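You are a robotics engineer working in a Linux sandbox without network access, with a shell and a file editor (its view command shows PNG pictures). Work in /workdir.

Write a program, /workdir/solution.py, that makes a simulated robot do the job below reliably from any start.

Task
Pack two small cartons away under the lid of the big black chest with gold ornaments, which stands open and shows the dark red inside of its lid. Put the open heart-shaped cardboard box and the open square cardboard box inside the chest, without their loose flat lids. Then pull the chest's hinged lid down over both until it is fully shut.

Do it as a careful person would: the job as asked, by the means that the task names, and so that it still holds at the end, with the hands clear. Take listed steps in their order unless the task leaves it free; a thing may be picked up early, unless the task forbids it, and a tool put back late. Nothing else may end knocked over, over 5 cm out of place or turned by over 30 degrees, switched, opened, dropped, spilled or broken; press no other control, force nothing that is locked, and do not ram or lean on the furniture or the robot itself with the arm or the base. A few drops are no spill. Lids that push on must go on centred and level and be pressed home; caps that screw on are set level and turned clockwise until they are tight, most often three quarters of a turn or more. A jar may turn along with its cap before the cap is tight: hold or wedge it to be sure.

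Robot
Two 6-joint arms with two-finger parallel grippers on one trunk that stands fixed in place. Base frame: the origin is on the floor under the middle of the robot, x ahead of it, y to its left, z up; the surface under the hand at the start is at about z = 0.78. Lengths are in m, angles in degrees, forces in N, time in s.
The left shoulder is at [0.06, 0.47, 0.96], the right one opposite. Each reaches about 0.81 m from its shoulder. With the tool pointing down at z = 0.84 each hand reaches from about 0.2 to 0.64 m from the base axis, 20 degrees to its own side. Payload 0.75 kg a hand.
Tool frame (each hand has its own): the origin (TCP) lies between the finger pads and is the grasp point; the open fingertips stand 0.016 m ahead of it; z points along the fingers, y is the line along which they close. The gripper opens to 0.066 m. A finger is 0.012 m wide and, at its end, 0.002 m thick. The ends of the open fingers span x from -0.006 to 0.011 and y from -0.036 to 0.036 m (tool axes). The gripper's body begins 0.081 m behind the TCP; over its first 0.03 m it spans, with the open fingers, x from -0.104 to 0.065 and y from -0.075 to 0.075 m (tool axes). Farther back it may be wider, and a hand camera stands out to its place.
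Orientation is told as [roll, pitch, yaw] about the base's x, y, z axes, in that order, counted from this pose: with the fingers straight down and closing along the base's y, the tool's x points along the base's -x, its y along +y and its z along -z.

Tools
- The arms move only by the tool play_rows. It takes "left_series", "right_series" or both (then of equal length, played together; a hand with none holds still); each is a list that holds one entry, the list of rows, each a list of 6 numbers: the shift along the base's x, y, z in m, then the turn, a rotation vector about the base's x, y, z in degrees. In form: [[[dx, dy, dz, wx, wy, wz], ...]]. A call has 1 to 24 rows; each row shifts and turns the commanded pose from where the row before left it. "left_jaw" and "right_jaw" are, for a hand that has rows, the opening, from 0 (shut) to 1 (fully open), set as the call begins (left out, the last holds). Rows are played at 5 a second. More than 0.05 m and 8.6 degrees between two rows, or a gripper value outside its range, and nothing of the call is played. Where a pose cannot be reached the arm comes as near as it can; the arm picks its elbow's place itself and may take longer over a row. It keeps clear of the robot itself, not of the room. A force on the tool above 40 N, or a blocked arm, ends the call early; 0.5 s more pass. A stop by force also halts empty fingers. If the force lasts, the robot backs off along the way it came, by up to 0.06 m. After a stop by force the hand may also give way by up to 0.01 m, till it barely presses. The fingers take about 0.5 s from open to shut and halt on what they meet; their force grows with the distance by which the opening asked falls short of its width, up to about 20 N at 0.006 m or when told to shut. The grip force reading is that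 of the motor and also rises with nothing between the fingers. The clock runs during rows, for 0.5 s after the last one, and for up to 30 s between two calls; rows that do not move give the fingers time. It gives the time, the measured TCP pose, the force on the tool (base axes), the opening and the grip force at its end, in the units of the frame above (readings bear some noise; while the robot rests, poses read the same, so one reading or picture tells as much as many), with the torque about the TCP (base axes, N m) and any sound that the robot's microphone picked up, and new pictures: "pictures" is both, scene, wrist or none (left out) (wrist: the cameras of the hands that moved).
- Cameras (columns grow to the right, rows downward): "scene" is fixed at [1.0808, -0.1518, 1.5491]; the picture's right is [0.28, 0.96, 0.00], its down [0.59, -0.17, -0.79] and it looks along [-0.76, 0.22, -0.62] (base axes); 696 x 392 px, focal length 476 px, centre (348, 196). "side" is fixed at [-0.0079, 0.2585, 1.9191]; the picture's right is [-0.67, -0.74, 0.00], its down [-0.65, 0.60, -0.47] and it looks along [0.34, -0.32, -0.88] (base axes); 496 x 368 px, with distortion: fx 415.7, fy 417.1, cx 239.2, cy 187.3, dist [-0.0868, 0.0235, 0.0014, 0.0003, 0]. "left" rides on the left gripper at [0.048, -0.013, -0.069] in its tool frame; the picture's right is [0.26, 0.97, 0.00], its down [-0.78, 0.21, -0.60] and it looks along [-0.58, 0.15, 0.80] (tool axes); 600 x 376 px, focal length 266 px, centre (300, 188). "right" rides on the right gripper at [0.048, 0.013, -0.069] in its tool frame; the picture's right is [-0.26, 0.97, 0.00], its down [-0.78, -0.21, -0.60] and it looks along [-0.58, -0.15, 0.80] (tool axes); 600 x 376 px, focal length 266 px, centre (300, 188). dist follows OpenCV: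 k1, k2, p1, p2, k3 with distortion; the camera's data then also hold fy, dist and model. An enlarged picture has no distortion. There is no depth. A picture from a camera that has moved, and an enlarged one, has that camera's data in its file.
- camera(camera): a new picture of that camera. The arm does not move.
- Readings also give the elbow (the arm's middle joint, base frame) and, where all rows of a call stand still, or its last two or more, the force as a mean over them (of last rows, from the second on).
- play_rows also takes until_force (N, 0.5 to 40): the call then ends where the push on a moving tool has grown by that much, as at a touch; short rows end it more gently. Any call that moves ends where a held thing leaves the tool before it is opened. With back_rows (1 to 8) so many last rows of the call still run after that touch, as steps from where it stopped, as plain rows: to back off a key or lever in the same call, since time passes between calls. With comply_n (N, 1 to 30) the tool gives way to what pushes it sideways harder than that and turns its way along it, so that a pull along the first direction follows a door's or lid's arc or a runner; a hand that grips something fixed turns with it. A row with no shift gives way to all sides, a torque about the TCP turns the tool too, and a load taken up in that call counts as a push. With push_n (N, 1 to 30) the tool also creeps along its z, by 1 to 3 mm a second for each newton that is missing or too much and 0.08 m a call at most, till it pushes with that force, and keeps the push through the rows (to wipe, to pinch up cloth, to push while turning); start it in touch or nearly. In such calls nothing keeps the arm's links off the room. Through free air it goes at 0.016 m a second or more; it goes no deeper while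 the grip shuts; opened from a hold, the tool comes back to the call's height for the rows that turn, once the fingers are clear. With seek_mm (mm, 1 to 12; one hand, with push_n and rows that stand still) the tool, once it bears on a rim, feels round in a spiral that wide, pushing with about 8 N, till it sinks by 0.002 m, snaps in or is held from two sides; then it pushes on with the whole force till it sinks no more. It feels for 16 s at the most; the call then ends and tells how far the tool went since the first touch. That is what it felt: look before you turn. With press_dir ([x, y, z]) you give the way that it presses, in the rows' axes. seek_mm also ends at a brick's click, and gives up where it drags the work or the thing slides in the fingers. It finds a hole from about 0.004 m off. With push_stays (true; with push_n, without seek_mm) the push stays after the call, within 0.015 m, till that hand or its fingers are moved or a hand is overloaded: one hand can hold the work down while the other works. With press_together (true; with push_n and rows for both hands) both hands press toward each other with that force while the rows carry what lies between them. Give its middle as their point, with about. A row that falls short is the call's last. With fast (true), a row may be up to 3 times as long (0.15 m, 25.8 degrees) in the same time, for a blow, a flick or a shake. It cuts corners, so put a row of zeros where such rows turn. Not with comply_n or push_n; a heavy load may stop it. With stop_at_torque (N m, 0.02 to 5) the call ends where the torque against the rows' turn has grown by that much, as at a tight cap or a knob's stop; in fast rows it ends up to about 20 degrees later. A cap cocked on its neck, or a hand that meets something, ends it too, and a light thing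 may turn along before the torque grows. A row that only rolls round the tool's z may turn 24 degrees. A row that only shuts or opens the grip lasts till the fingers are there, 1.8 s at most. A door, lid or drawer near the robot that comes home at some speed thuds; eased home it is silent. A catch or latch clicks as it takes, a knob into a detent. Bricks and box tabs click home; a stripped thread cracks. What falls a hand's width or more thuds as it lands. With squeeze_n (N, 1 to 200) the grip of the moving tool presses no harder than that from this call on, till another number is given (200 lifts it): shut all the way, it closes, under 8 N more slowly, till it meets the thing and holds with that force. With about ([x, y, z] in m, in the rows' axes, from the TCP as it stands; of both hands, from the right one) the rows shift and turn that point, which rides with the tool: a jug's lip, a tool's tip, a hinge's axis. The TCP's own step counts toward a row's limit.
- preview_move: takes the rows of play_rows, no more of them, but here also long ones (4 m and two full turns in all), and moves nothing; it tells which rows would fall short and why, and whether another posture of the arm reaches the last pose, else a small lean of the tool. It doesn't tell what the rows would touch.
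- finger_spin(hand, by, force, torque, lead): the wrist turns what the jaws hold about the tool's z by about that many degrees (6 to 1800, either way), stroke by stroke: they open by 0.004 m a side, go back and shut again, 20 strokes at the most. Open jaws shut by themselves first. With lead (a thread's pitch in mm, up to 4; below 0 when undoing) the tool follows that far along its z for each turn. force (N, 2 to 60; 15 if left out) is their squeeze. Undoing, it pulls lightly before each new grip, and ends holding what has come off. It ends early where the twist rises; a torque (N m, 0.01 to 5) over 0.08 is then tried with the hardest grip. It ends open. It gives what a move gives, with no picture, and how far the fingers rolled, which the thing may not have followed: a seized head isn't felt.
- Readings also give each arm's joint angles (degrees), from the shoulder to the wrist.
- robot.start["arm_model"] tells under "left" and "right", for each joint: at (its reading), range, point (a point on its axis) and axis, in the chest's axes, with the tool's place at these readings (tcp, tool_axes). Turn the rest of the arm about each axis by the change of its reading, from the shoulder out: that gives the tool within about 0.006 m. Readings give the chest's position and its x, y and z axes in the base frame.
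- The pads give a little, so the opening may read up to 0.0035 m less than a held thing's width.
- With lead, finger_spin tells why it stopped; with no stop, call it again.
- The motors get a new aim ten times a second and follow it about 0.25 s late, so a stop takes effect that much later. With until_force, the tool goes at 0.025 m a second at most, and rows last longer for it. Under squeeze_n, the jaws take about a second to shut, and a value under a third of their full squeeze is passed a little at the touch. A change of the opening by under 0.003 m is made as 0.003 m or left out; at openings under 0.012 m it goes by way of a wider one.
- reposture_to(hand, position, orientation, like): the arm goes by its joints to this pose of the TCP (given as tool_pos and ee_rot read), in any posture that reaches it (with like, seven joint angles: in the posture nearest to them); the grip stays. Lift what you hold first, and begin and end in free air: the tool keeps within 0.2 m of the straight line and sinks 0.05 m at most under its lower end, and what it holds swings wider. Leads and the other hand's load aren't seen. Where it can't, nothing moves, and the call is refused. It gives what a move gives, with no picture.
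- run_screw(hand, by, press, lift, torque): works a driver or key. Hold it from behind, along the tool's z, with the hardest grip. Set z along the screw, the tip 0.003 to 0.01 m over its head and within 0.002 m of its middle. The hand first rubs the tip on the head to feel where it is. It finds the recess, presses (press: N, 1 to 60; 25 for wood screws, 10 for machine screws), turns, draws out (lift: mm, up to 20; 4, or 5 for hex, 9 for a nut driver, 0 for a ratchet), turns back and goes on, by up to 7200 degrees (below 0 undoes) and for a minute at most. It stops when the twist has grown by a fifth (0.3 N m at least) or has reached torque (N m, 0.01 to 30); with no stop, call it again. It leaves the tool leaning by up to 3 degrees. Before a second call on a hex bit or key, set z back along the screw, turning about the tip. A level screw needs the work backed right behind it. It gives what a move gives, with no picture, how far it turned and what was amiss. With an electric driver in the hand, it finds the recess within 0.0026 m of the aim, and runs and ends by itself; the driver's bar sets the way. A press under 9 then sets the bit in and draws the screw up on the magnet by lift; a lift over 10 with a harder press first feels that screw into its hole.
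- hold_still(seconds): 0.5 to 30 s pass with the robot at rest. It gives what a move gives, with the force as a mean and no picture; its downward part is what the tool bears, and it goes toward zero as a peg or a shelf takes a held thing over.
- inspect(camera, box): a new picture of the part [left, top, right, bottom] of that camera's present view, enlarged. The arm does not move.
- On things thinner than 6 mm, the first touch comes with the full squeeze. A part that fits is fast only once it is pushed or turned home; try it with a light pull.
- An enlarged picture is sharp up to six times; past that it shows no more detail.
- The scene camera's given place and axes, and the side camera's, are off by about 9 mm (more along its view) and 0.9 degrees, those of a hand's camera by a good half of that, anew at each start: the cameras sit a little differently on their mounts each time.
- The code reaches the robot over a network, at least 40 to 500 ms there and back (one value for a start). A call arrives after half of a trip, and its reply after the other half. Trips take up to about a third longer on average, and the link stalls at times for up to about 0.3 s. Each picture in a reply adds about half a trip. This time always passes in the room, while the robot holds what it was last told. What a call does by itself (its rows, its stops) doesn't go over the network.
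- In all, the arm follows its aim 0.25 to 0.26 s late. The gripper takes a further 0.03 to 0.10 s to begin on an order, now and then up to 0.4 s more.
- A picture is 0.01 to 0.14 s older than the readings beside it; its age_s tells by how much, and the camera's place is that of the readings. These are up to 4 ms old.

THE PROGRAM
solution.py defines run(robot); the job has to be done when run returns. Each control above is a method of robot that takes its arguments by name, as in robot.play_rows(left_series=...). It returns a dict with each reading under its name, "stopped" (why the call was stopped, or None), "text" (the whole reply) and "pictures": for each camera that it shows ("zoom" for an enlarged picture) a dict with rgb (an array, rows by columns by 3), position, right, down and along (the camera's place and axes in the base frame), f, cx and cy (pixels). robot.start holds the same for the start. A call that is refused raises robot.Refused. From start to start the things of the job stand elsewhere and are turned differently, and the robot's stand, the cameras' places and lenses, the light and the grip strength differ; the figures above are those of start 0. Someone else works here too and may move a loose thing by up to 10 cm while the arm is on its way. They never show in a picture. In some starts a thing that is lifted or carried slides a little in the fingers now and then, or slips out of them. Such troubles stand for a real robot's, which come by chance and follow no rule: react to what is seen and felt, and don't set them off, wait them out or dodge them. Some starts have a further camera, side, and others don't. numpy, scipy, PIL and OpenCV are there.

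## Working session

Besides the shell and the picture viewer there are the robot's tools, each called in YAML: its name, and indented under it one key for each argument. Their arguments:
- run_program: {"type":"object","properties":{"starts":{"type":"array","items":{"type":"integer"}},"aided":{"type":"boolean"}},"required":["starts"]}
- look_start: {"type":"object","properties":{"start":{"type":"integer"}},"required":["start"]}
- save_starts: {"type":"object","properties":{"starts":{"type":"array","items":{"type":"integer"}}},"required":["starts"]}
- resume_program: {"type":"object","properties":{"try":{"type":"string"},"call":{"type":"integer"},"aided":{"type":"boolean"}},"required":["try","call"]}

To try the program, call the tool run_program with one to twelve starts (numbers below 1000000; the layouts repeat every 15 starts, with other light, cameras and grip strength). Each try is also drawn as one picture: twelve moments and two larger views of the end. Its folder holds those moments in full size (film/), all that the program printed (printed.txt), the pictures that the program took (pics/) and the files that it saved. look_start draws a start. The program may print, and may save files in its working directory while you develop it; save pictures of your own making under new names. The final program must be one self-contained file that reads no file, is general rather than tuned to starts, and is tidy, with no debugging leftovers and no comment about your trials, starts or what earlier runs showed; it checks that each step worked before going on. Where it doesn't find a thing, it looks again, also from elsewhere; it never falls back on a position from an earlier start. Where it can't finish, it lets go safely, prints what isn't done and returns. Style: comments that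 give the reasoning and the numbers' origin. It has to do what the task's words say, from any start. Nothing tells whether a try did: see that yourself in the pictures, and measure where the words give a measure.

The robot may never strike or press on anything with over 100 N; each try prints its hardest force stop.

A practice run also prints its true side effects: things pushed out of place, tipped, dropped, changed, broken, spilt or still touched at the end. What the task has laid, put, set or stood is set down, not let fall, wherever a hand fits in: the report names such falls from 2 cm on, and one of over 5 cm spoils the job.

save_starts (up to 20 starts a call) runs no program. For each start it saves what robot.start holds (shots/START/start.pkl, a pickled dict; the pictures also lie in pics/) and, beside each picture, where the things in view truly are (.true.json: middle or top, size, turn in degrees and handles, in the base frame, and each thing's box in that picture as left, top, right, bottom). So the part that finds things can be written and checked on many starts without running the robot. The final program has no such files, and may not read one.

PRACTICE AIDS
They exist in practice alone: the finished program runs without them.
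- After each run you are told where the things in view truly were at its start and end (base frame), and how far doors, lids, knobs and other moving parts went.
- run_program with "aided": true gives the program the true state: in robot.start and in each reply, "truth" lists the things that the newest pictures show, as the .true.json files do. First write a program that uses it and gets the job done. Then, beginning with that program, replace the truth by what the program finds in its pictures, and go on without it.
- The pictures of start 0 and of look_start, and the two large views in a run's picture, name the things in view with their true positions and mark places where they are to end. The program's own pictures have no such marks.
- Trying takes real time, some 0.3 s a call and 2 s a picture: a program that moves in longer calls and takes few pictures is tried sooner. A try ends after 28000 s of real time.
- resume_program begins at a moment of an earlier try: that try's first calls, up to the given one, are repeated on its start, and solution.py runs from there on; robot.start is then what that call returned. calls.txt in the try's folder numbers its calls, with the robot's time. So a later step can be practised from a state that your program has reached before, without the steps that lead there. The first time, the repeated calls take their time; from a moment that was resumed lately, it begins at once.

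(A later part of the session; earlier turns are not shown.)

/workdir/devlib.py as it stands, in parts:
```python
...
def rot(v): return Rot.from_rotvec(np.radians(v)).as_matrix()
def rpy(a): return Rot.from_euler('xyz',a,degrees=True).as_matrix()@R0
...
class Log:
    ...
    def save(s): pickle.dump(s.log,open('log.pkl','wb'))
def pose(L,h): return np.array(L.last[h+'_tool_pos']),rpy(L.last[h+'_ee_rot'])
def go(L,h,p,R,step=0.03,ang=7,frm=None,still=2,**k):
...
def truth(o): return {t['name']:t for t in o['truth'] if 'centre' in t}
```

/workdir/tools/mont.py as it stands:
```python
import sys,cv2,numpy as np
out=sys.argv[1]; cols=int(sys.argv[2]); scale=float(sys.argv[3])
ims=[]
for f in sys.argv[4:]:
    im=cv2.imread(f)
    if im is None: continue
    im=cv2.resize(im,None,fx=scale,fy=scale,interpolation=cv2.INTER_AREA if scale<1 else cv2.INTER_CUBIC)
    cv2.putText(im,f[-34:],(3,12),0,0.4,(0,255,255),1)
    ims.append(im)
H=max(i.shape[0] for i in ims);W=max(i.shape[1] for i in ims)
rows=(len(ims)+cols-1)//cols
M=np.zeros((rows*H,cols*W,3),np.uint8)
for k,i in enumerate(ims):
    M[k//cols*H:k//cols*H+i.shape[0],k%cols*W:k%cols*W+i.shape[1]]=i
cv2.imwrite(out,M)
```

run_program:
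  starts: [1,3]
  aided: true

```text
start 1: the program ran to its end; ended at 55 s after 22 calls; force stops 0; side effects: none; picture: runs/003_start1/film.png
truly, at the start (base frame, m): heart box middle [0.351, 0.254, 0.794], turned -45.0 degrees; black chest top [0.42, 0.0, 0.786], turned -90.0 degrees; square box middle [0.465, -0.21, 0.797], turned 38.0 degrees; black chest lid middle [0.558, 0.0, 0.973], turned to 100.0 degrees (shut 0.0, open 100.0); black chest middle [0.42, 0.0, 0.83], turned -90.0 degrees
truly, at the end (base frame, m): heart box middle [0.351, 0.254, 0.794], turned -45.0 degrees; black chest top [0.42, 0.0, 0.786], turned -90.0 degrees; square box middle [0.465, -0.21, 0.797], turned 38.0 degrees; black chest lid middle [0.558, 0.0, 0.973], turned to 100.0 degrees (shut 0.0, open 100.0); ink pad middle [0.54, 0.325, 0.787], turned -90.0 degrees; blank film middle [0.365, -0.61, 0.78], its own corners [[0.47, -0.462, 0.78], [0.26, -0.462, 0.78], [0.26, -0.759, 0.78], [0.47, -0.759, 0.78]], 100% lying open; rubber stamp middle [0.61, 0.305, 0.814], turned -90.0 degrees; black chest middle [0.42, 0.0, 0.83], turned -90.0 degrees; palette middle [0.55, 0.495, 0.786], turned -88.0 degrees; pot lid middle [0.631, 0.404, 0.814], turned -90.0 degrees; power key middle [0.55, -0.633, 0.831], slid to -0.0 (shut 0.0, open 0.002)
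truly, parts that move: black chest lid turns from 0 (shut) to 100 (open) degrees: 100 at the start, 100 to 100 on the way, 100 at the end; plant spray bottle trigger turns from 0 (shut) to 20 (open) degrees: -0 at the start, -0 to -0 on the way, -0 at the end; printer tray slides from 0 (shut) to 348 (open) mm: 0 at the start, 0 to 0 on the way, 0 at the end; power key slides from 0 (shut) to 2 (open) mm: -0 at the start, -0 to -0 on the way, -0 at the end
5] err mm [ 2.3 -1.6 12. ] deg [-0.4 -1.3 -0. ] F [10.8, 1.3, 7.3] q [-0.1, -19.7, 0.0, 90.4, -0.4, 108.1, -0.3] w 0.066 None
13 left to [0.29 0.15 1.12] err mm [-3.  -1.3 -2.2] deg [ 0.  -0.6  0. ] F [-9.1, 16.1, -13.0] q [55.0, 7.9, 0.0, 68.9, -0.4, 103.0, 24.8] w 0.066 None
14 left to [0.32 0.1  1.05] err mm [-4.1  1.2 -2.5] deg [0.4 0.  0.1] F [-11.0, 15.9, -8.3] q [55.4, 18.3, 0.0, 67.6, -0.3, 94.5, 10.4] w 0.066 None
15 left to [0.36 0.08 0.98] err mm [-5.5 -0.3 -1.2] deg [ 0.2  0.1 -0.1] F [-13.0, 16.9, -4.8] q [52.9, 27.3, 0.0, 66.7, 0.0, 86.2, 2.8] w 0.066 None
16 left to [0.36 0.06 0.95] err mm [ -3.6  -1.4 -12.6] deg [ 1.7 -0.  -0.1] F [13.3, -16.5, 2.8] q [52.2, 27.4, 0.0, 74.9, 5.4, 71.2, 50.6] w 0.066 None
17 left to [0.39 0.08 0.95] err mm [-5.8 -0.8 -7.1] deg [ 0.1  1.1 -0.1] F [-12.5, 13.2, -6.6] q [47.4, 27.3, 0.0, 74.3, 7.9, 72.1, -44.6] w 0.066 None
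18 left to [0.39 0.2  1.  ] err mm [ -1.3  -7.2 -11.4] deg [-0.3  1.4 -0.2] F [14.8, -13.2, 2.0] q [39.7, 15.3, 0.0, 83.4, 1.1, 82.2, -50.7] w 0.066 None
19 left to [0.321 0.284 1.   ] err mm [-2.1 -5.8 -2.9] deg [ 0.2  0.5 -0.7] F [12.3, -10.4, 3.8] q [36.4, -5.2, 0.0, 108.2, 0.2, 77.6, -4.4] w 0.066 None
20 left to [0.351 0.254 0.93 ] err mm [-4.5 -1.5  4.9] deg [-0.6 -0.5 -0.1] F [0.8, -0.2, 6.2] q [37.1, 4.3, 0.0, 109.3, 0.2, 65.6, -3.1] w 0.066 None
21 left to [0.351 0.254 0.87 ] err mm [-3.7 -2.6  6.5] deg [-0.7 -0.7 -0.1] F [3.5, -1.0, 7.0] q [37.2, 9.8, 0.0, 114.5, 0.2, 54.7, -3.1] w 0.066 None
22 left to [0.301 0.304 1.1  ] err mm [-3.4 -2.  -5.3] deg [ 0.4  0.8 -0.1] F [-0.5, -0.2, -10.5] q [35.2, -12.0, 0.0, 96.5, 0.1, 96.4, -5.0] w 0.066 None
time: 54.5
left_tool_pos: [0.2976, 0.302, 1.0947]
left_ee_rot: [-0.2, 0.9, -40.1]
left_contact_force: [-0.5, -0.2, -10.5]
left_mean force: [-0.55, -1.16, -9.35]
left_ft_torque: [-0.29, -0.37, 0.01]
left_gripper_width: 0.066
left_finger_force: 0.0
left_joint angles: [35.2, -12.0, 0.0, 96.5, 0.1, 96.4, -5.0]
left_elbow: [0.0567, 0.4719, 1.266]
right_tool_pos: [0.2993, -0.4725, 1.1624]
right_ee_rot: [-0.4, -1.2, -0.1]
right_contact_force: [5.2, 0.4, 1.9]
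right_mean force: [5.23, 0.43, 1.73]
right_ft_torque: [0.04, -0.09, -0.03]
right_gripper_width: 0.066
right_finger_force: 0.2
right_joint angles: [-0.2, -20.1, 0.0, 90.7, -0.4, 108.3, -0.3]
right_elbow: [0.013, -0.47, 1.2619]
left joints allow a turn about the tool's z of: [170.0, -180.0]
chest position: [-0.0001, -0.0001, 0.9598]
chest axes: [[1.0, 0.0, 0.0], [0.0, 1.0, 0.0], [0.0, 0.0, 1.0]]

start 3: the program ran to its end; ended at 62 s after 22 calls; force stops 0; side effects: none; picture: runs/003_start3/film.png
truly, at the start (base frame, m): heart box middle [0.41, 0.207, 0.794], turned 176.0 degrees; black chest top [0.42, 0.0, 0.786], turned -90.0 degrees; square box middle [0.401, -0.259, 0.797], turned -33.0 degrees; black chest lid middle [0.558, 0.0, 0.973], turned to 100.0 degrees (shut 0.0, open 100.0); black chest middle [0.42, 0.0, 0.83], turned -90.0 degrees
truly, at the end (base frame, m): heart box middle [0.41, 0.207, 0.794], turned 176.0 degrees; square box middle [0.401, -0.259, 0.797], turned -33.0 degrees; black chest lid middle [0.558, 0.0, 0.973], turned to 100.0 degrees (shut 0.0, open 100.0); ink pad middle [0.54, 0.325, 0.787], turned -90.0 degrees; black chest middle [0.42, 0.0, 0.83], turned -90.0 degrees; rubber stamp middle [0.61, 0.305, 0.814], turned -90.0 degrees; blank film middle [0.365, -0.61, 0.78], its own corners [[0.47, -0.462, 0.78], [0.26, -0.462, 0.78], [0.26, -0.759, 0.78], [0.47, -0.759, 0.78]], 100% lying open; pot lid middle [0.631, 0.404, 0.814], turned -90.0 degrees; black paint pot middle [0.631, 0.404, 0.798], turned -90.0 degrees; palette middle [0.55, 0.495, 0.786], turned -88.0 degrees; power key middle [0.55, -0.633, 0.831], slid to -0.0 (shut 0.0, open 0.002)
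truly, parts that move: black chest lid turns from 0 (shut) to 100 (open) degrees: 100 at the start, 100 to 100 on the way, 100 at the end; plant spray bottle trigger turns from 0 (shut) to 20 (open) degrees: -0 at the start, -0 to -0 on the way, -0 at the end; printer tray slides from 0 (shut) to 348 (open) mm: 0 at the start, 0 to 0 on the way, 0 at the end; power key slides from 0 (shut) to 2 (open) mm: -0 at the start, -0 to -0 on the way, -0 at the end; print key slides from 0 (shut) to 2 (open) mm: -0 at the start, -0 to -0 on the way, -0 at the end
o [ 0.3  -0.47  1.15] err mm [ 1.7 -1.2  7. ] deg [-0.3 -0.6  0.2] F [2.6, 1.6, -6.1] q [0.0, -19.8, 0.0, 91.5, -0.3, 107.7, -0.4] w 0.066 None
13 left to [0.29 0.15 1.12] err mm [-2.3  0.7 -0.4] deg [ 0.3 -0.4  0. ] F [-7.0, 11.0, -7.9] q [54.8, 8.1, 0.0, 68.3, -0.6, 103.7, 24.6] w 0.066 None
14 left to [0.32 0.1  1.05] err mm [-2.8  3.5 -1.7] deg [ 0.3 -0.1  0.1] F [-10.8, 16.0, -7.6] q [55.0, 18.0, 0.0, 68.0, -0.2, 94.3, 10.1] w 0.066 None
15 left to [0.36 0.08 0.98] err mm [-4.9  2.8 -1.8] deg [0.4 0.  0.1] F [-12.1, 13.6, -3.9] q [52.7, 26.9, 0.0, 67.5, -0.2, 86.0, 2.8] w 0.066 None
16 left to [0.36 0.06 0.95] err mm [-2.3  0.2 -8.8] deg [ 1.5 -0.1 -0.4] F [9.4, -11.5, 4.2] q [51.9, 27.0, 0.0, 74.8, 5.5, 71.6, 50.0] w 0.066 None
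17 left to [0.39 0.08 0.95] err mm [-4.5  1.5 -7.3] deg [ 0.1  0.8 -0. ] F [-10.9, 9.5, -4.7] q [47.2, 27.0, 0.0, 74.8, 7.6, 71.6, -44.8] w 0.066 None
18 left to [0.39 0.2  1.  ] err mm [ -1.8  -3.3 -11.5] deg [-0.1  1.6 -0.2] F [13.3, -12.4, 3.1] q [39.3, 15.0, 0.0, 83.9, 1.0, 82.3, -51.1] w 0.066 None
19 left to [0.38  0.237 1.   ] err mm [-1.5 -2.1 -8.4] deg [ 0.6  1.  -0.3] F [13.7, -10.8, 3.4] q [36.4, 8.9, 0.0, 91.9, 0.1, 80.5, -4.0] w 0.066 None
20 left to [0.41  0.207 0.93 ] err mm [-6.   3.1 -2.1] deg [ 0.2  0.4 -0.1] F [-12.2, 10.3, -1.5] q [37.0, 18.0, 0.0, 91.3, 0.1, 71.1, -3.1] w 0.066 None
21 left to [0.41  0.207 0.87 ] err mm [-2.8  0.2  3.2] deg [-0.5 -0.4 -0.1] F [2.5, -1.2, 5.8] q [37.1, 22.4, 0.0, 95.8, 0.1, 61.3, -3.1] w 0.066 None
22 left to [0.36  0.257 1.1  ] err mm [ -1.   -2.3 -11.3] deg [0.9 1.4 0. ] F [-1.2, 0.1, -9.3] q [35.7, 3.1, 0.0, 80.8, 0.1, 97.7, -4.4] w 0.066 None
time: 61.6
left_tool_pos: [0.359, 0.2547, 1.0887]
left_ee_rot: [-0.2, 1.6, -40.0]
left_contact_force: [-1.2, 0.1, -9.3]
left_mean force: [-1.32, -0.05, -8.74]
left_ft_torque: [-0.07, -0.23, 0.07]
left_gripper_width: 0.066
left_finger_force: 0.0
left_joint angles: [35.7, 3.1, 0.0, 80.8, 0.1, 97.7, -4.4]
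left_elbow: [0.1209, 0.426, 1.256]
right_tool_pos: [0.3, -0.4714, 1.1604]
right_ee_rot: [-0.2, -1.2, 0.1]
right_contact_force: [2.1, 0.0, -0.5]
right_mean force: [3.36, 0.28, 0.71]
right_ft_torque: [0.09, -0.18, 0.04]
right_gripper_width: 0.066
right_finger_force: 0.1
right_joint angles: [-0.2, -20.2, 0.0, 91.1, -0.3, 107.9, -0.4]
right_elbow: [0.0121, -0.4699, 1.2618]
left joints allow a turn about the tool's z of: [170.0, -180.0]
chest position: [-0.0001, 0.0, 0.9602]
chest axes: [[1.0, 0.0, 0.0], [0.0, 1.0, 0.0], [0.0, 0.0, 1.0]]
```

```bash
cd /workdir; head -12 runs/003_start1/printed.txt; python3 tools/mont.py out/m1.png 3 1 runs/003_start1/pics/00[2-9]_right.png runs/003_start1/pics/010_right.png runs/003_start1/pics/01[3-8]_left.png  runs/003_start1/pics/02[01]_left.png; ls runs/003_start1/pics
```

```text
1 left to [0.3  0.47 1.15] err mm [2.2 4.  0.4] deg [-0.9  0.9  0. ] F [11.5, -0.7, 11.2] q [-1.7, -19.0, 0.0, 92.2, 0.9, 107.9, -1.4] w 0.066 None
2 right to [ 0.29 -0.15  1.12] err mm [ 1.2  1.5 -7.5] deg [-0.9  1.4 -0.2] F [10.5, 16.5, 10.3] q [54.0, 9.7, 0.0, 67.5, 0.6, 104.4, 24.3] w 0.066 None
3 right to [ 0.32 -0.1   1.05] err mm [-3.2 -5.4  2.3] deg [ 0.4  0.6 -0.3] F [-9.2, -13.1, -5.4] q [54.5, 17.6, 0.0, 67.8, 0.8, 94.7, 9.8] w 0.066 None
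4 right to [ 0.36 -0.08  0.98] err mm [-4.6 -4.6  1.6] deg [ 0.1  0.9 -0. ] F [-10.9, -12.8, -2.9] q [52.2, 26.7, 0.0, 67.1, 0.8, 86.7, 2.1] w 0.066 None
5 right to [ 0.36 -0.06  0.95] err mm [ -2.6  -2.2 -11.5] deg [-0.8  0.9  0.3] F [10.5, 14.2, 2.3] q [51.3, 26.8, 0.0, 75.8, 6.8, 70.9, 49.2] w 0.066 None
6 right to [ 0.39 -0.08  0.95] err mm [-3.  -3.5  1.5] deg [-0.1  1.6  0.4] F [-10.5, -9.5, -1.7] q [46.7, 26.9, 0.0, 73.1, 8.2, 74.0, -45.5] w 0.066 None
7 right to [ 0.39 -0.2   1.  ] err mm [  0.2   0.3 -11.4] deg [-0.6  2.7 -0.2] F [14.3, 11.8, -0.4] q [38.7, 15.7, 0.0, 82.7, 1.2, 84.1, -51.2] w 0.066 None
8 right to [ 0.435 -0.24   1.   ] err mm [-5.4 -2.9 -1. ] deg [0.6 1.3 0.3] F [-10.0, -5.3, -3.6] q [31.0, 15.8, 0.0, 80.7, 1.2, 84.4, -9.5] w 0.066 None
9 right to [ 0.465 -0.21   0.93 ] err mm [-4.4 -5.4  1.1] deg [ 0.7  1.1 -0. ] F [-13.3, -8.9, -0.3] q [31.9, 26.1, 0.0, 77.9, 1.2, 76.6, -8.3] w 0.066 None
10 right to [ 0.465 -0.21   0.87 ] err mm [-2.1 -3.8  5. ] deg [ 1.   0.5 -0.2] F [1.9, 1.0, 5.6] q [32.0, 29.7, 0.0, 83.1, 1.2, 67.1, -8.3] w 0.066 None
11 right to [ 0.415 -0.26   1.1  ] err mm [  1.2   0.1 -10.6] deg [-0.1  2.4 -0.1] F [0.5, 1.4, -6.5] q [30.0, 12.9, 0.0, 67.5, 1.2, 101.8, -9.8] w 0.066 None
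time: 26.9
000_left.json
000_left.png
000_right.json
000_right.png
000_scene.json
000_scene.png
000_side.json
000_side.png
002_right.json
002_right.png
004_right.json
004_right.png
005_right.json
005_right.png
006_right.json
006_right.png
008_right.json
008_right.png
009_right.json
009_right.png
011_right.json
011_right.png
012_right.json
012_right.png
013_right.json
013_right.png
015_right.json
015_right.png
018_left.json
018_left.png
019_left.json
019_left.png
021_left.json
021_left.png
022_left.json
022_left.png
023_left.json
023_left.png
025_left.json
025_left.png
026_left.json
026_left.png
027_left.json
027_left.png
029_left.json
029_left.png
030_left.json
030_left.png[ WARN:0@0.052] global loadsave.cpp:275 findDecoder imread_('runs/003_start1/pics/010_right.png'): can't open/read file: check file path/integrity
```

View /workdir/out/m1.png

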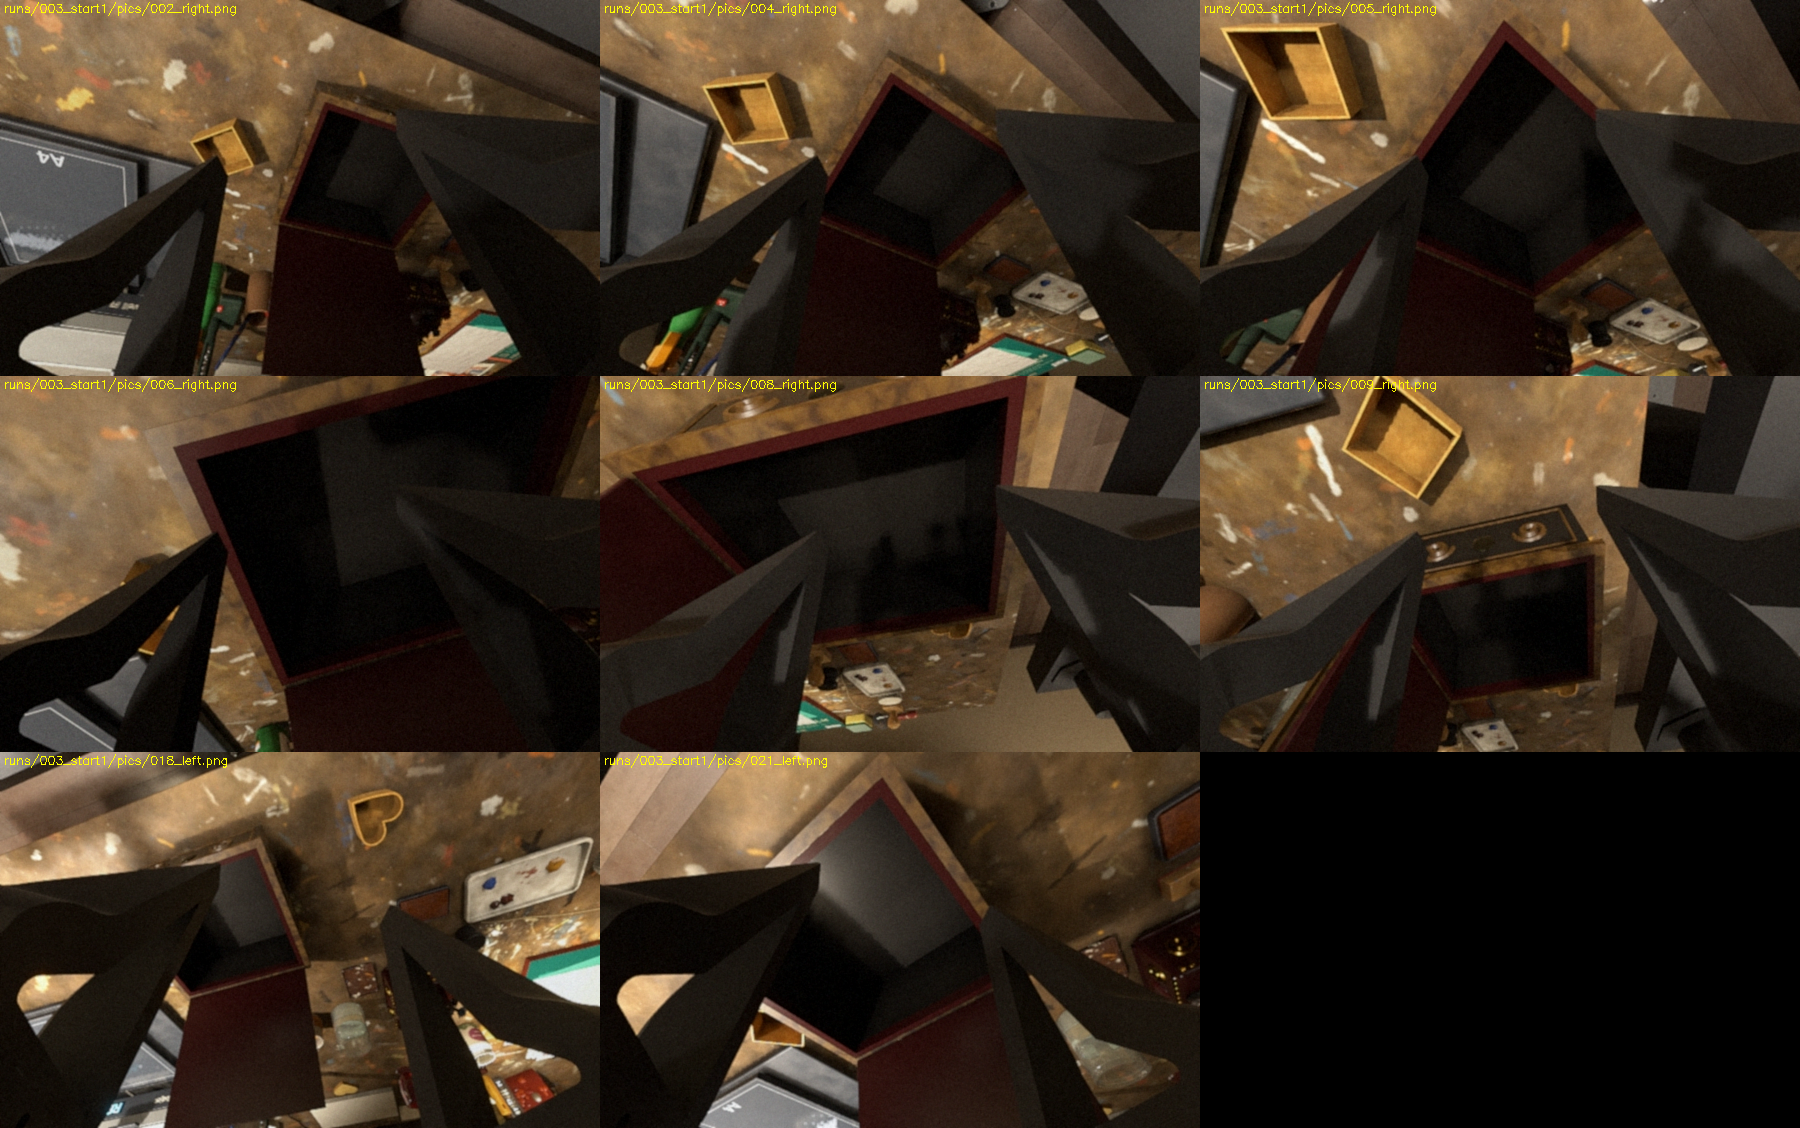

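```bash
cd /workdir; cat > tools/cam0.py <<'E'
import sys; sys.path.insert(0,'/workdir')
from devlib import *
import json
from scipy.optimize import least_squares
def corners(t):
    c=np.array(t['centre']); s=np.array(t['size'])/2; R=rot([0,0,t['yaw']])
    return np.array([c+R@(s*[a,b,d]) for a in(-1,1) for b in(-1,1) for d in(-1,1)])
for s in range(15):
    st=pickle.load(open(f'shots/{s}/start.pkl','rb'))
    for cam in ('scene','right','left'):
        p=st['pictures'][cam]; H,W=p['rgb'].shape[:2]
        th=[t for t in json.load(open(f'shots/{s}/pics/000_{cam}.true.json'))['things'] if 'size' in t and 'centre' in t and t['name'] in('heart box','square box','black chest')]
        R=np.array([p['right'],p['down'],p['along']]).T
        def res(x):
            r=[]
            for t in th:
                P=(corners(t)-p['position']-x[3:]/1000)@(rot(x[:3])@R)
                uv=P[:,:2]/P[:,2:]*p['f']+[p['cx'],p['cy']]
                b=np.r_[uv.min(0),uv.max(0)]
                for k in range(4):
                    if 0<t['box'][k]<(W,H)[k%2]-1: r.append(b[k]-t['box'][k])
            return np.r_[r,x[3:]/20]
        o=least_squares(res,np.zeros(6))
        tool=''
        if cam!='scene':
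            Rt=rpy(st[cam+'_ee_rot']); tool=(np.round(Rt.T@(p['position']-st[cam+'_tool_pos']),4),np.round(Rt.T@p['along'],2))
        print(s,cam,len(o.fun)-3,np.round(o.x,1),np.round(np.abs(o.fun[:-3]).max(),1) if len(o.fun)>3 else '',p['f'],p['cx'],p['cy'],(W,H),tool)
E
python3 tools/cam0.py; python3 -c "
import pickle
L=pickle.load(open('runs/003_start1/log.pkl','rb'))
print(L[3][2].keys()); print(L[3][2]['truth'][:3])"
```

```text
0 scene 12 [-0.4  1.1 -0.3 18.7 -2.6 -5. ] 2.6 475.9 348.0 196.0 (696, 392) 
0 right 12 [-2.   6.1 -1.8 52.4 -4.2  9.9] 9.7 265.6 300.0 188.0 (600, 376) (array([ 0.0488,  0.0134, -0.0697]), array([-0.58, -0.15,  0.8 ]))
dict_keys(['stopped', 'text', 'time', 'left_tool_pos', 'left_ee_rot', 'left_contact_force', 'left_mean force', 'left_ft_torque', 'left_gripper_width', 'left_finger_force', 'left_joint angles', 'left_elbow', 'right_tool_pos', 'right_ee_rot', 'right_contact_force', 'right_mean force', 'right_ft_torque', 'right_gripper_width', 'right_finger_force', 'right_joint angles', 'right_elbow', "right joints allow a turn about the tool's z of", 'chest position', 'chest axes', 'truth', 'pictures'])
[{'name': 'heart box', 'centre': [0.351, 0.254, 0.794], 'size': [0.072, 0.067, 0.028], 'yaw': -45.0, 'tilt': 0, 'foot_top_z': [0.78, 0.808]}, {'name': 'black chest', 'top': [0.42, 0.0, 0.786], 'size': [0.184, 0.174], 'yaw': -90.0}, {'name': 'square box', 'centre': [0.465, -0.21, 0.797], 'size': [0.072, 0.072, 0.035], 'yaw': 38.0, 'tilt': 0, 'foot_top_z': [0.78, 0.815]}]Traceback (most recent call last):
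  File "/workdir/tools/cam0.py", line 23, in <module>
    o=least_squares(res,np.zeros(6))
    return func(*args, **kwargs)
    vector_fun = VectorFunction(
        fun_wrapped,
    ...<6 lines>...
        workers=workers
    )
    self._update_fun()
    ~~~~~~~~~~~~~~~~^^
    self.f = self.fun_wrapped(xp_copy(self.x))
             ~~~~~~~~~~~~~~~~^^^^^^^^^^^^^^^^^
    return np.atleast_1d(self.fun(x))
                         ~~~~~~~~^^^
    return self.f(x, *self.args, **self.kwargs)
           ~~~~~~^^^^^^^^^^^^^^^^^^^^^^^^^^^^^^
  File "/workdir/tools/cam0.py", line 21, in res
    if 0<t['box'][k]<(W,H)[k%2]-1: r.append(b[k]-t['box'][k])
         ~^^^^^^^
KeyError: 'box'
```

```bash
cd /workdir; cat > tools/cam0.py <<'E'
import sys; sys.path.insert(0,'/workdir')
from devlib import *
for s in range(15):
    st=pickle.load(open(f'shots/{s}/start.pkl','rb'))
    for cam in ('right','left'):
        p=st['pictures'][cam]; H,W=p['rgb'].shape[:2]
        Rt=rpy(st[cam+'_ee_rot']); tool=(np.round(Rt.T@(p['position']-st[cam+'_tool_pos']),4),np.round(Rt.T@p['along'],2))
        print(s,cam,p['f'],p['cx'],p['cy'],(W,H),*tool,p.get('dist'),end=' | ')
    print(st['pictures']['scene']['f'],st['pictures']['scene'].get('dist'))
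E
python3 tools/cam0.py
cat > tools/ov0.py <<'E'
import sys; sys.path.insert(0,'/workdir')
from devlib import *
import cv2
def proj(p,X):
    d=(np.array(X)-p['position'])@np.array([p['right'],p['down'],p['along']]).T
    return d[:,:2]/d[:,2:]*p['f']+[p['cx'],p['cy']]
ims=[]
for run,idx in (('003_start1',(3,4,13,15)),('003_start3',(3,4,13,15))):
  L=pickle.load(open(f'runs/{run}/log.pkl','rb')); T=truth(L[0][2])
  for i in idx:
    p=list(L[i][2]['pictures'].values())[0]
    im=(255*(p['rgb'][...,::-1]/255)**0.6).astype(np.uint8).copy()
    im=cv2.resize(im,None,fx=1.5,fy=1.5)
    c=T['black chest']['centre']
    def poly(X): cv2.polylines(im,[(proj(p,X)*1.5*16).astype(np.int32)],True,(0,255,0),1,cv2.LINE_AA,4)
    for a,b in((.087,.092),(.106,.111)): poly([[c[0]+i*a,c[1]+j*b,.88] for i,j in((1,1),(1,-1),(-1,-1),(-1,1))])
    for n in('square box','heart box'):
        t=T[n]; poly([np.array(t['centre'])+rot([0,0,t['yaw']])@(np.array(t['size'])/2*[i,j,1]) for i,j in((1,1),(1,-1),(-1,-1),(-1,1))])
    ims.append(im)
cv2.imwrite('out/m1.png',np.vstack([np.hstack(ims[i:i+2]) for i in range(0,8,2)]))
E
python3 tools/ov0.py
```

```text
0 right 265.6 300.0 188.0 (600, 376) [ 0.0488  0.0134 -0.0697] [-0.58 -0.15  0.8 ] None | 0 left 265.6 300.0 188.0 (600, 376) [ 0.0483 -0.0123 -0.07  ] [-0.58  0.15  0.8 ] None | 475.9 None
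1 right 265.6 300.0 188.0 (600, 376) [ 0.0473  0.0118 -0.0696] [-0.58 -0.15  0.8 ] None | 1 left 265.6 300.0 188.0 (600, 376) [ 0.0476 -0.013  -0.0699] [-0.58  0.15  0.8 ] None | 476.3 None
2 right 265.6 300.0 188.0 (600, 376) [ 0.0491  0.012  -0.0693] [-0.58 -0.15  0.8 ] None | 2 left 265.6 300.0 188.0 (600, 376) [ 0.0483 -0.0129 -0.0699] [-0.58  0.15  0.8 ] None | 538.5 None
3 right 265.6 300.0 188.0 (600, 376) [ 0.0486  0.012  -0.0695] [-0.58 -0.15  0.8 ] None | 3 left 265.6 300.0 188.0 (600, 376) [ 0.0483 -0.0131 -0.0699] [-0.58  0.15  0.8 ] None | 502.9 None
4 right 265.6 300.0 188.0 (600, 376) [ 0.047   0.0138 -0.0695] [-0.58 -0.15  0.8 ] None | 4 left 265.6 300.0 188.0 (600, 376) [ 0.0478 -0.0122 -0.0696] [-0.58  0.15  0.8 ] None | 519.4 None
5 right 265.6 300.0 188.0 (600, 376) [ 0.0488  0.0126 -0.0693] [-0.58 -0.15  0.8 ] None | 5 left 265.6 300.0 188.0 (600, 376) [ 0.0482 -0.0129 -0.0697] [-0.58  0.15  0.8 ] None | 538.5 None
6 right 265.6 300.0 188.0 (600, 376) [ 0.0466  0.0122 -0.0695] [-0.58 -0.15  0.8 ] None | 6 left 265.6 300.0 188.0 (600, 376) [ 0.0472 -0.0129 -0.0699] [-0.58  0.15  0.8 ] None | 538.5 None
7 right 265.6 300.0 188.0 (600, 376) [ 0.0488  0.0128 -0.0697] [-0.58 -0.15  0.8 ] None | 7 left 265.6 300.0 188.0 (600, 376) [ 0.0482 -0.0125 -0.07  ] [-0.58  0.15  0.8 ] None | 423.3 None
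8 right 265.6 300.0 188.0 (600, 376) [ 0.0488  0.0118 -0.0695] [-0.58 -0.15  0.8 ] None | 8 left 265.6 300.0 188.0 (600, 376) [ 0.048  -0.0133 -0.0698] [-0.58  0.15  0.8 ] None | 505.8 None
9 right 265.6 300.0 188.0 (600, 376) [ 0.047   0.0137 -0.0698] [-0.58 -0.15  0.8 ] None | 9 left 265.6 300.0 188.0 (600, 376) [ 0.0477 -0.0121 -0.0699] [-0.58  0.15  0.8 ] None | 433.1 None
10 right 265.6 300.0 188.0 (600, 376) [ 0.0474  0.0138 -0.0698] [-0.58 -0.15  0.8 ] None | 10 left 265.6 300.0 188.0 (600, 376) [ 0.0479 -0.0122 -0.0696] [-0.58  0.15  0.8 ] None | 538.5 None
11 right 265.6 300.0 188.0 (600, 376) [ 0.0476  0.0135 -0.0696] [-0.58 -0.15  0.8 ] None | 11 left 265.6 300.0 188.0 (600, 376) [ 0.0479 -0.0121 -0.0699] [-0.58  0.15  0.8 ] None | 424.6 None
12 right 265.6 300.0 188.0 (600, 376) [ 0.0475  0.0117 -0.0699] [-0.58 -0.15  0.8 ] None | 12 left 265.6 300.0 188.0 (600, 376) [ 0.0474 -0.0132 -0.0697] [-0.58  0.15  0.8 ] None | 492.4 None
13 right 265.6 300.0 188.0 (600, 376) [ 0.0475  0.0116 -0.0695] [-0.58 -0.15  0.8 ] None | 13 left 265.6 300.0 188.0 (600, 376) [ 0.0474 -0.0133 -0.0699] [-0.58  0.15  0.8 ] None | 385.1 None
14 right 265.6 300.0 188.0 (600, 376) [ 0.0468  0.0118 -0.0672] [-0.58 -0.15  0.8 ] None | 14 left 265.6 300.0 188.0 (600, 376) [ 0.0479 -0.013  -0.0698] [-0.58  0.15  0.8 ] None | 430.7 None
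```

View /workdir/out/m1.png

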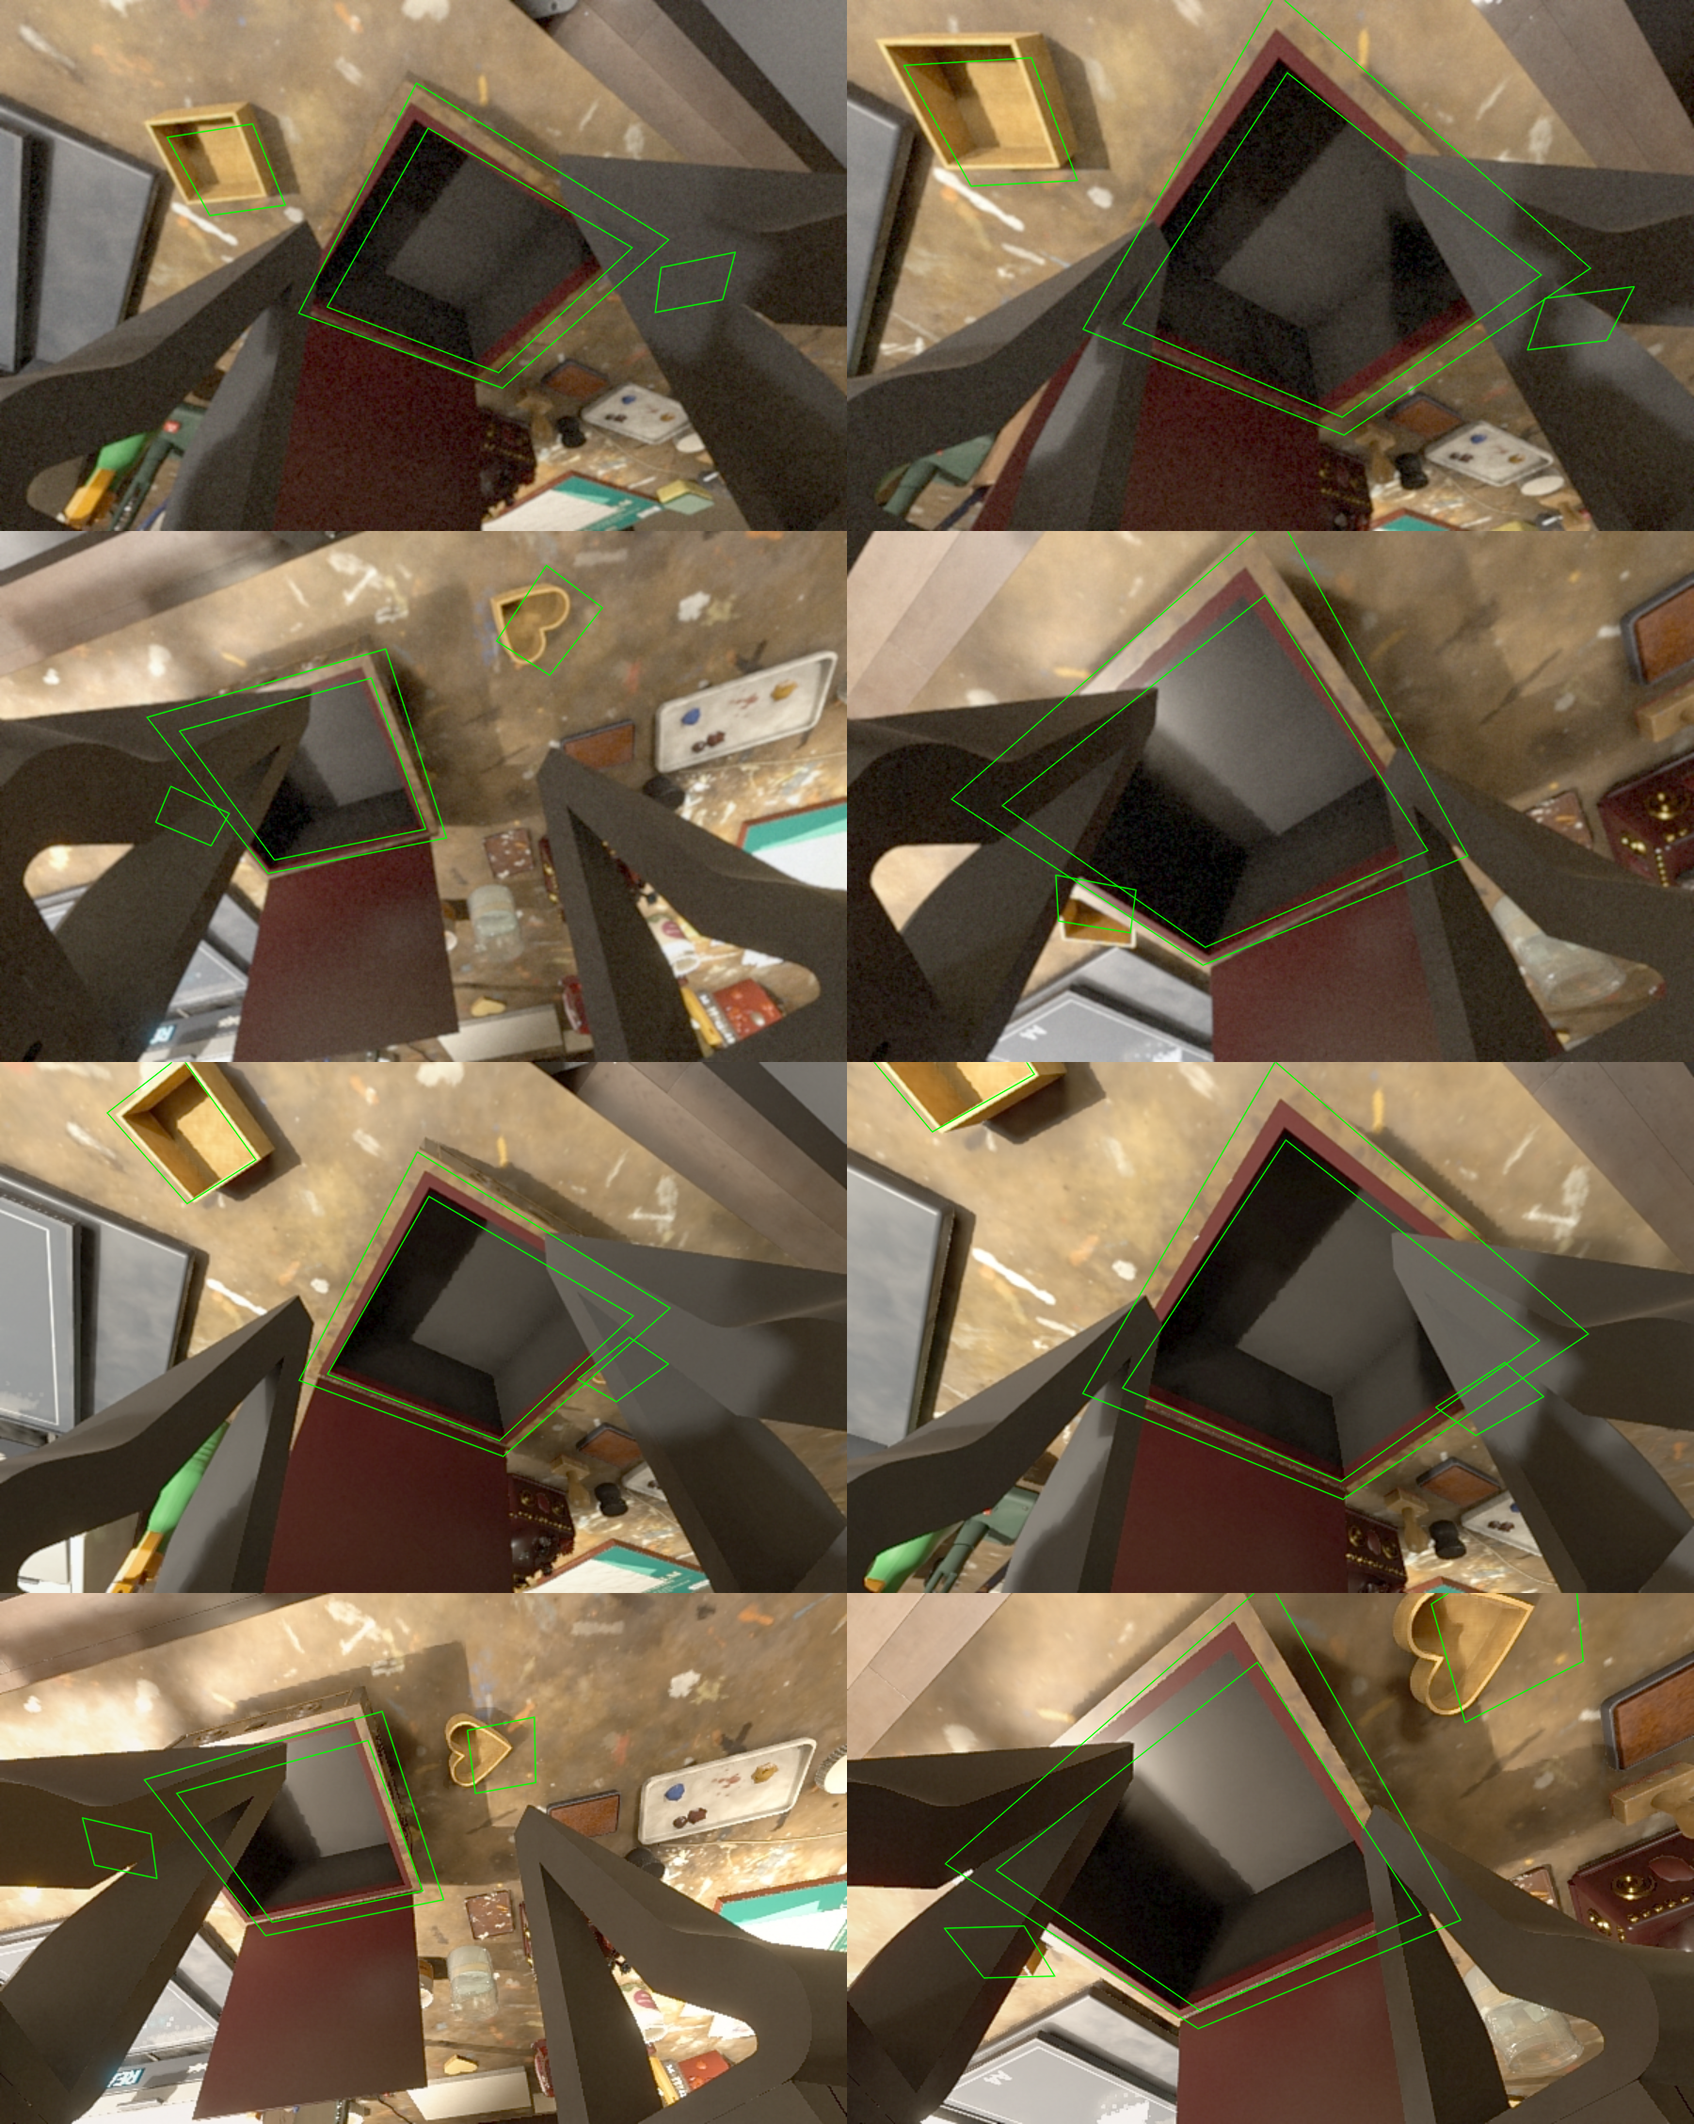

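```bash
cd /workdir; cat >> devlib.py <<'E'
def proj1(p,X):
    d=np.array(X)-p['position']; z=d@p['along']
    return p['cx']+p['f']*(d@p['right'])/z, p['cy']+p['f']*(d@p['down'])/z, p['f']/z
def zoom(L,cam,X,r):
    p=L.start['pictures'][cam]; u,v,k=proj1(p,X); H,W=p['rgb'].shape[:2]
    box=[int(max(0,u-r*k)),int(max(0,v-r*k*H/W)),int(min(W,u+r*k)),int(min(H,v+r*k*H/W))]
    try: return L.inspect(camera=cam,box=box)
    except L.Refused as e: print('refused',e)
def lidpose(piv,s,th,r,y,a=0):
    t=np.radians(th); u=np.array([-np.cos(t),0,np.sin(t)]); n=np.array([np.sin(t),0,np.cos(t)])
    z=np.array([0,-s,0.])*np.cos(np.radians(a))-u*np.sin(np.radians(a)); yy=-s*n; x=np.cross(yy,z)
    return np.array(piv)+u*r+n*0.002+[0,s*y,0],np.array([x,yy,z]).T
E
cat > solution.py <<'E'
import sys; sys.path.insert(0,'/workdir')
from devlib import *
def run(robot):
    L=Log(robot); T=truth(robot.start)
    c=np.array(T['black chest']['centre']); piv=T['black chest lid']['pivot']
    h,s=('right',-1) if robot.start['pictures']['scene']['position'][1]<0 else ('left',1)
    o_='left' if h=='right' else 'right'
    def lid(): 
        o=zoom(L,'scene',c+[0.03,0,0.1],0.3); print('  lid',truth(o)['black chest lid']['now'],truth(o)['black chest']['centre'])
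    try:
        go(L,o_,[0.3,-s*0.47,1.15],rpy([0,0,0]))
        cmd=[pose(L,h)]
        def mv(p,R,**k):
            o=go(L,h,p,R,frm=cmd[0],**k); cmd[0]=(np.array(p),R); 
            if 'sound' in o['text'] or o['stopped']: print(o['text'])
            return o
        mv([0.38,c[1]+s*0.25,1.08],rpy([0,0,-s*40]),pictures='wrist',**{h+'_jaw':0})
        mv(*lidpose(piv,s,80,0.17,0.2),pictures='wrist')
        mv(*lidpose(piv,s,100,0.17,0.2),pictures='wrist',**{h+'_jaw':0.5})
        mv(*lidpose(piv,s,100,0.17,0.15),pictures='wrist')
        mv(*lidpose(piv,s,100,0.17,0.108),pictures='wrist',step=0.01)
        zoom(L,'scene',cmd[0][0],0.12); lid()
        for th in (95,90,85,80,70,60,50,40):
            mv(*lidpose(piv,s,th,0.17,0.108),step=0.01,ang=3); lid()
        L.hold_still(seconds=3); lid()
        mv(*lidpose(piv,s,45,0.17,0.108),step=0.01,ang=3,pictures='wrist'); lid()
        mv(*lidpose(piv,s,50,0.17,0.108),step=0.01,ang=3); lid()
    finally: L.save()
E
```

```text
(no output)
```

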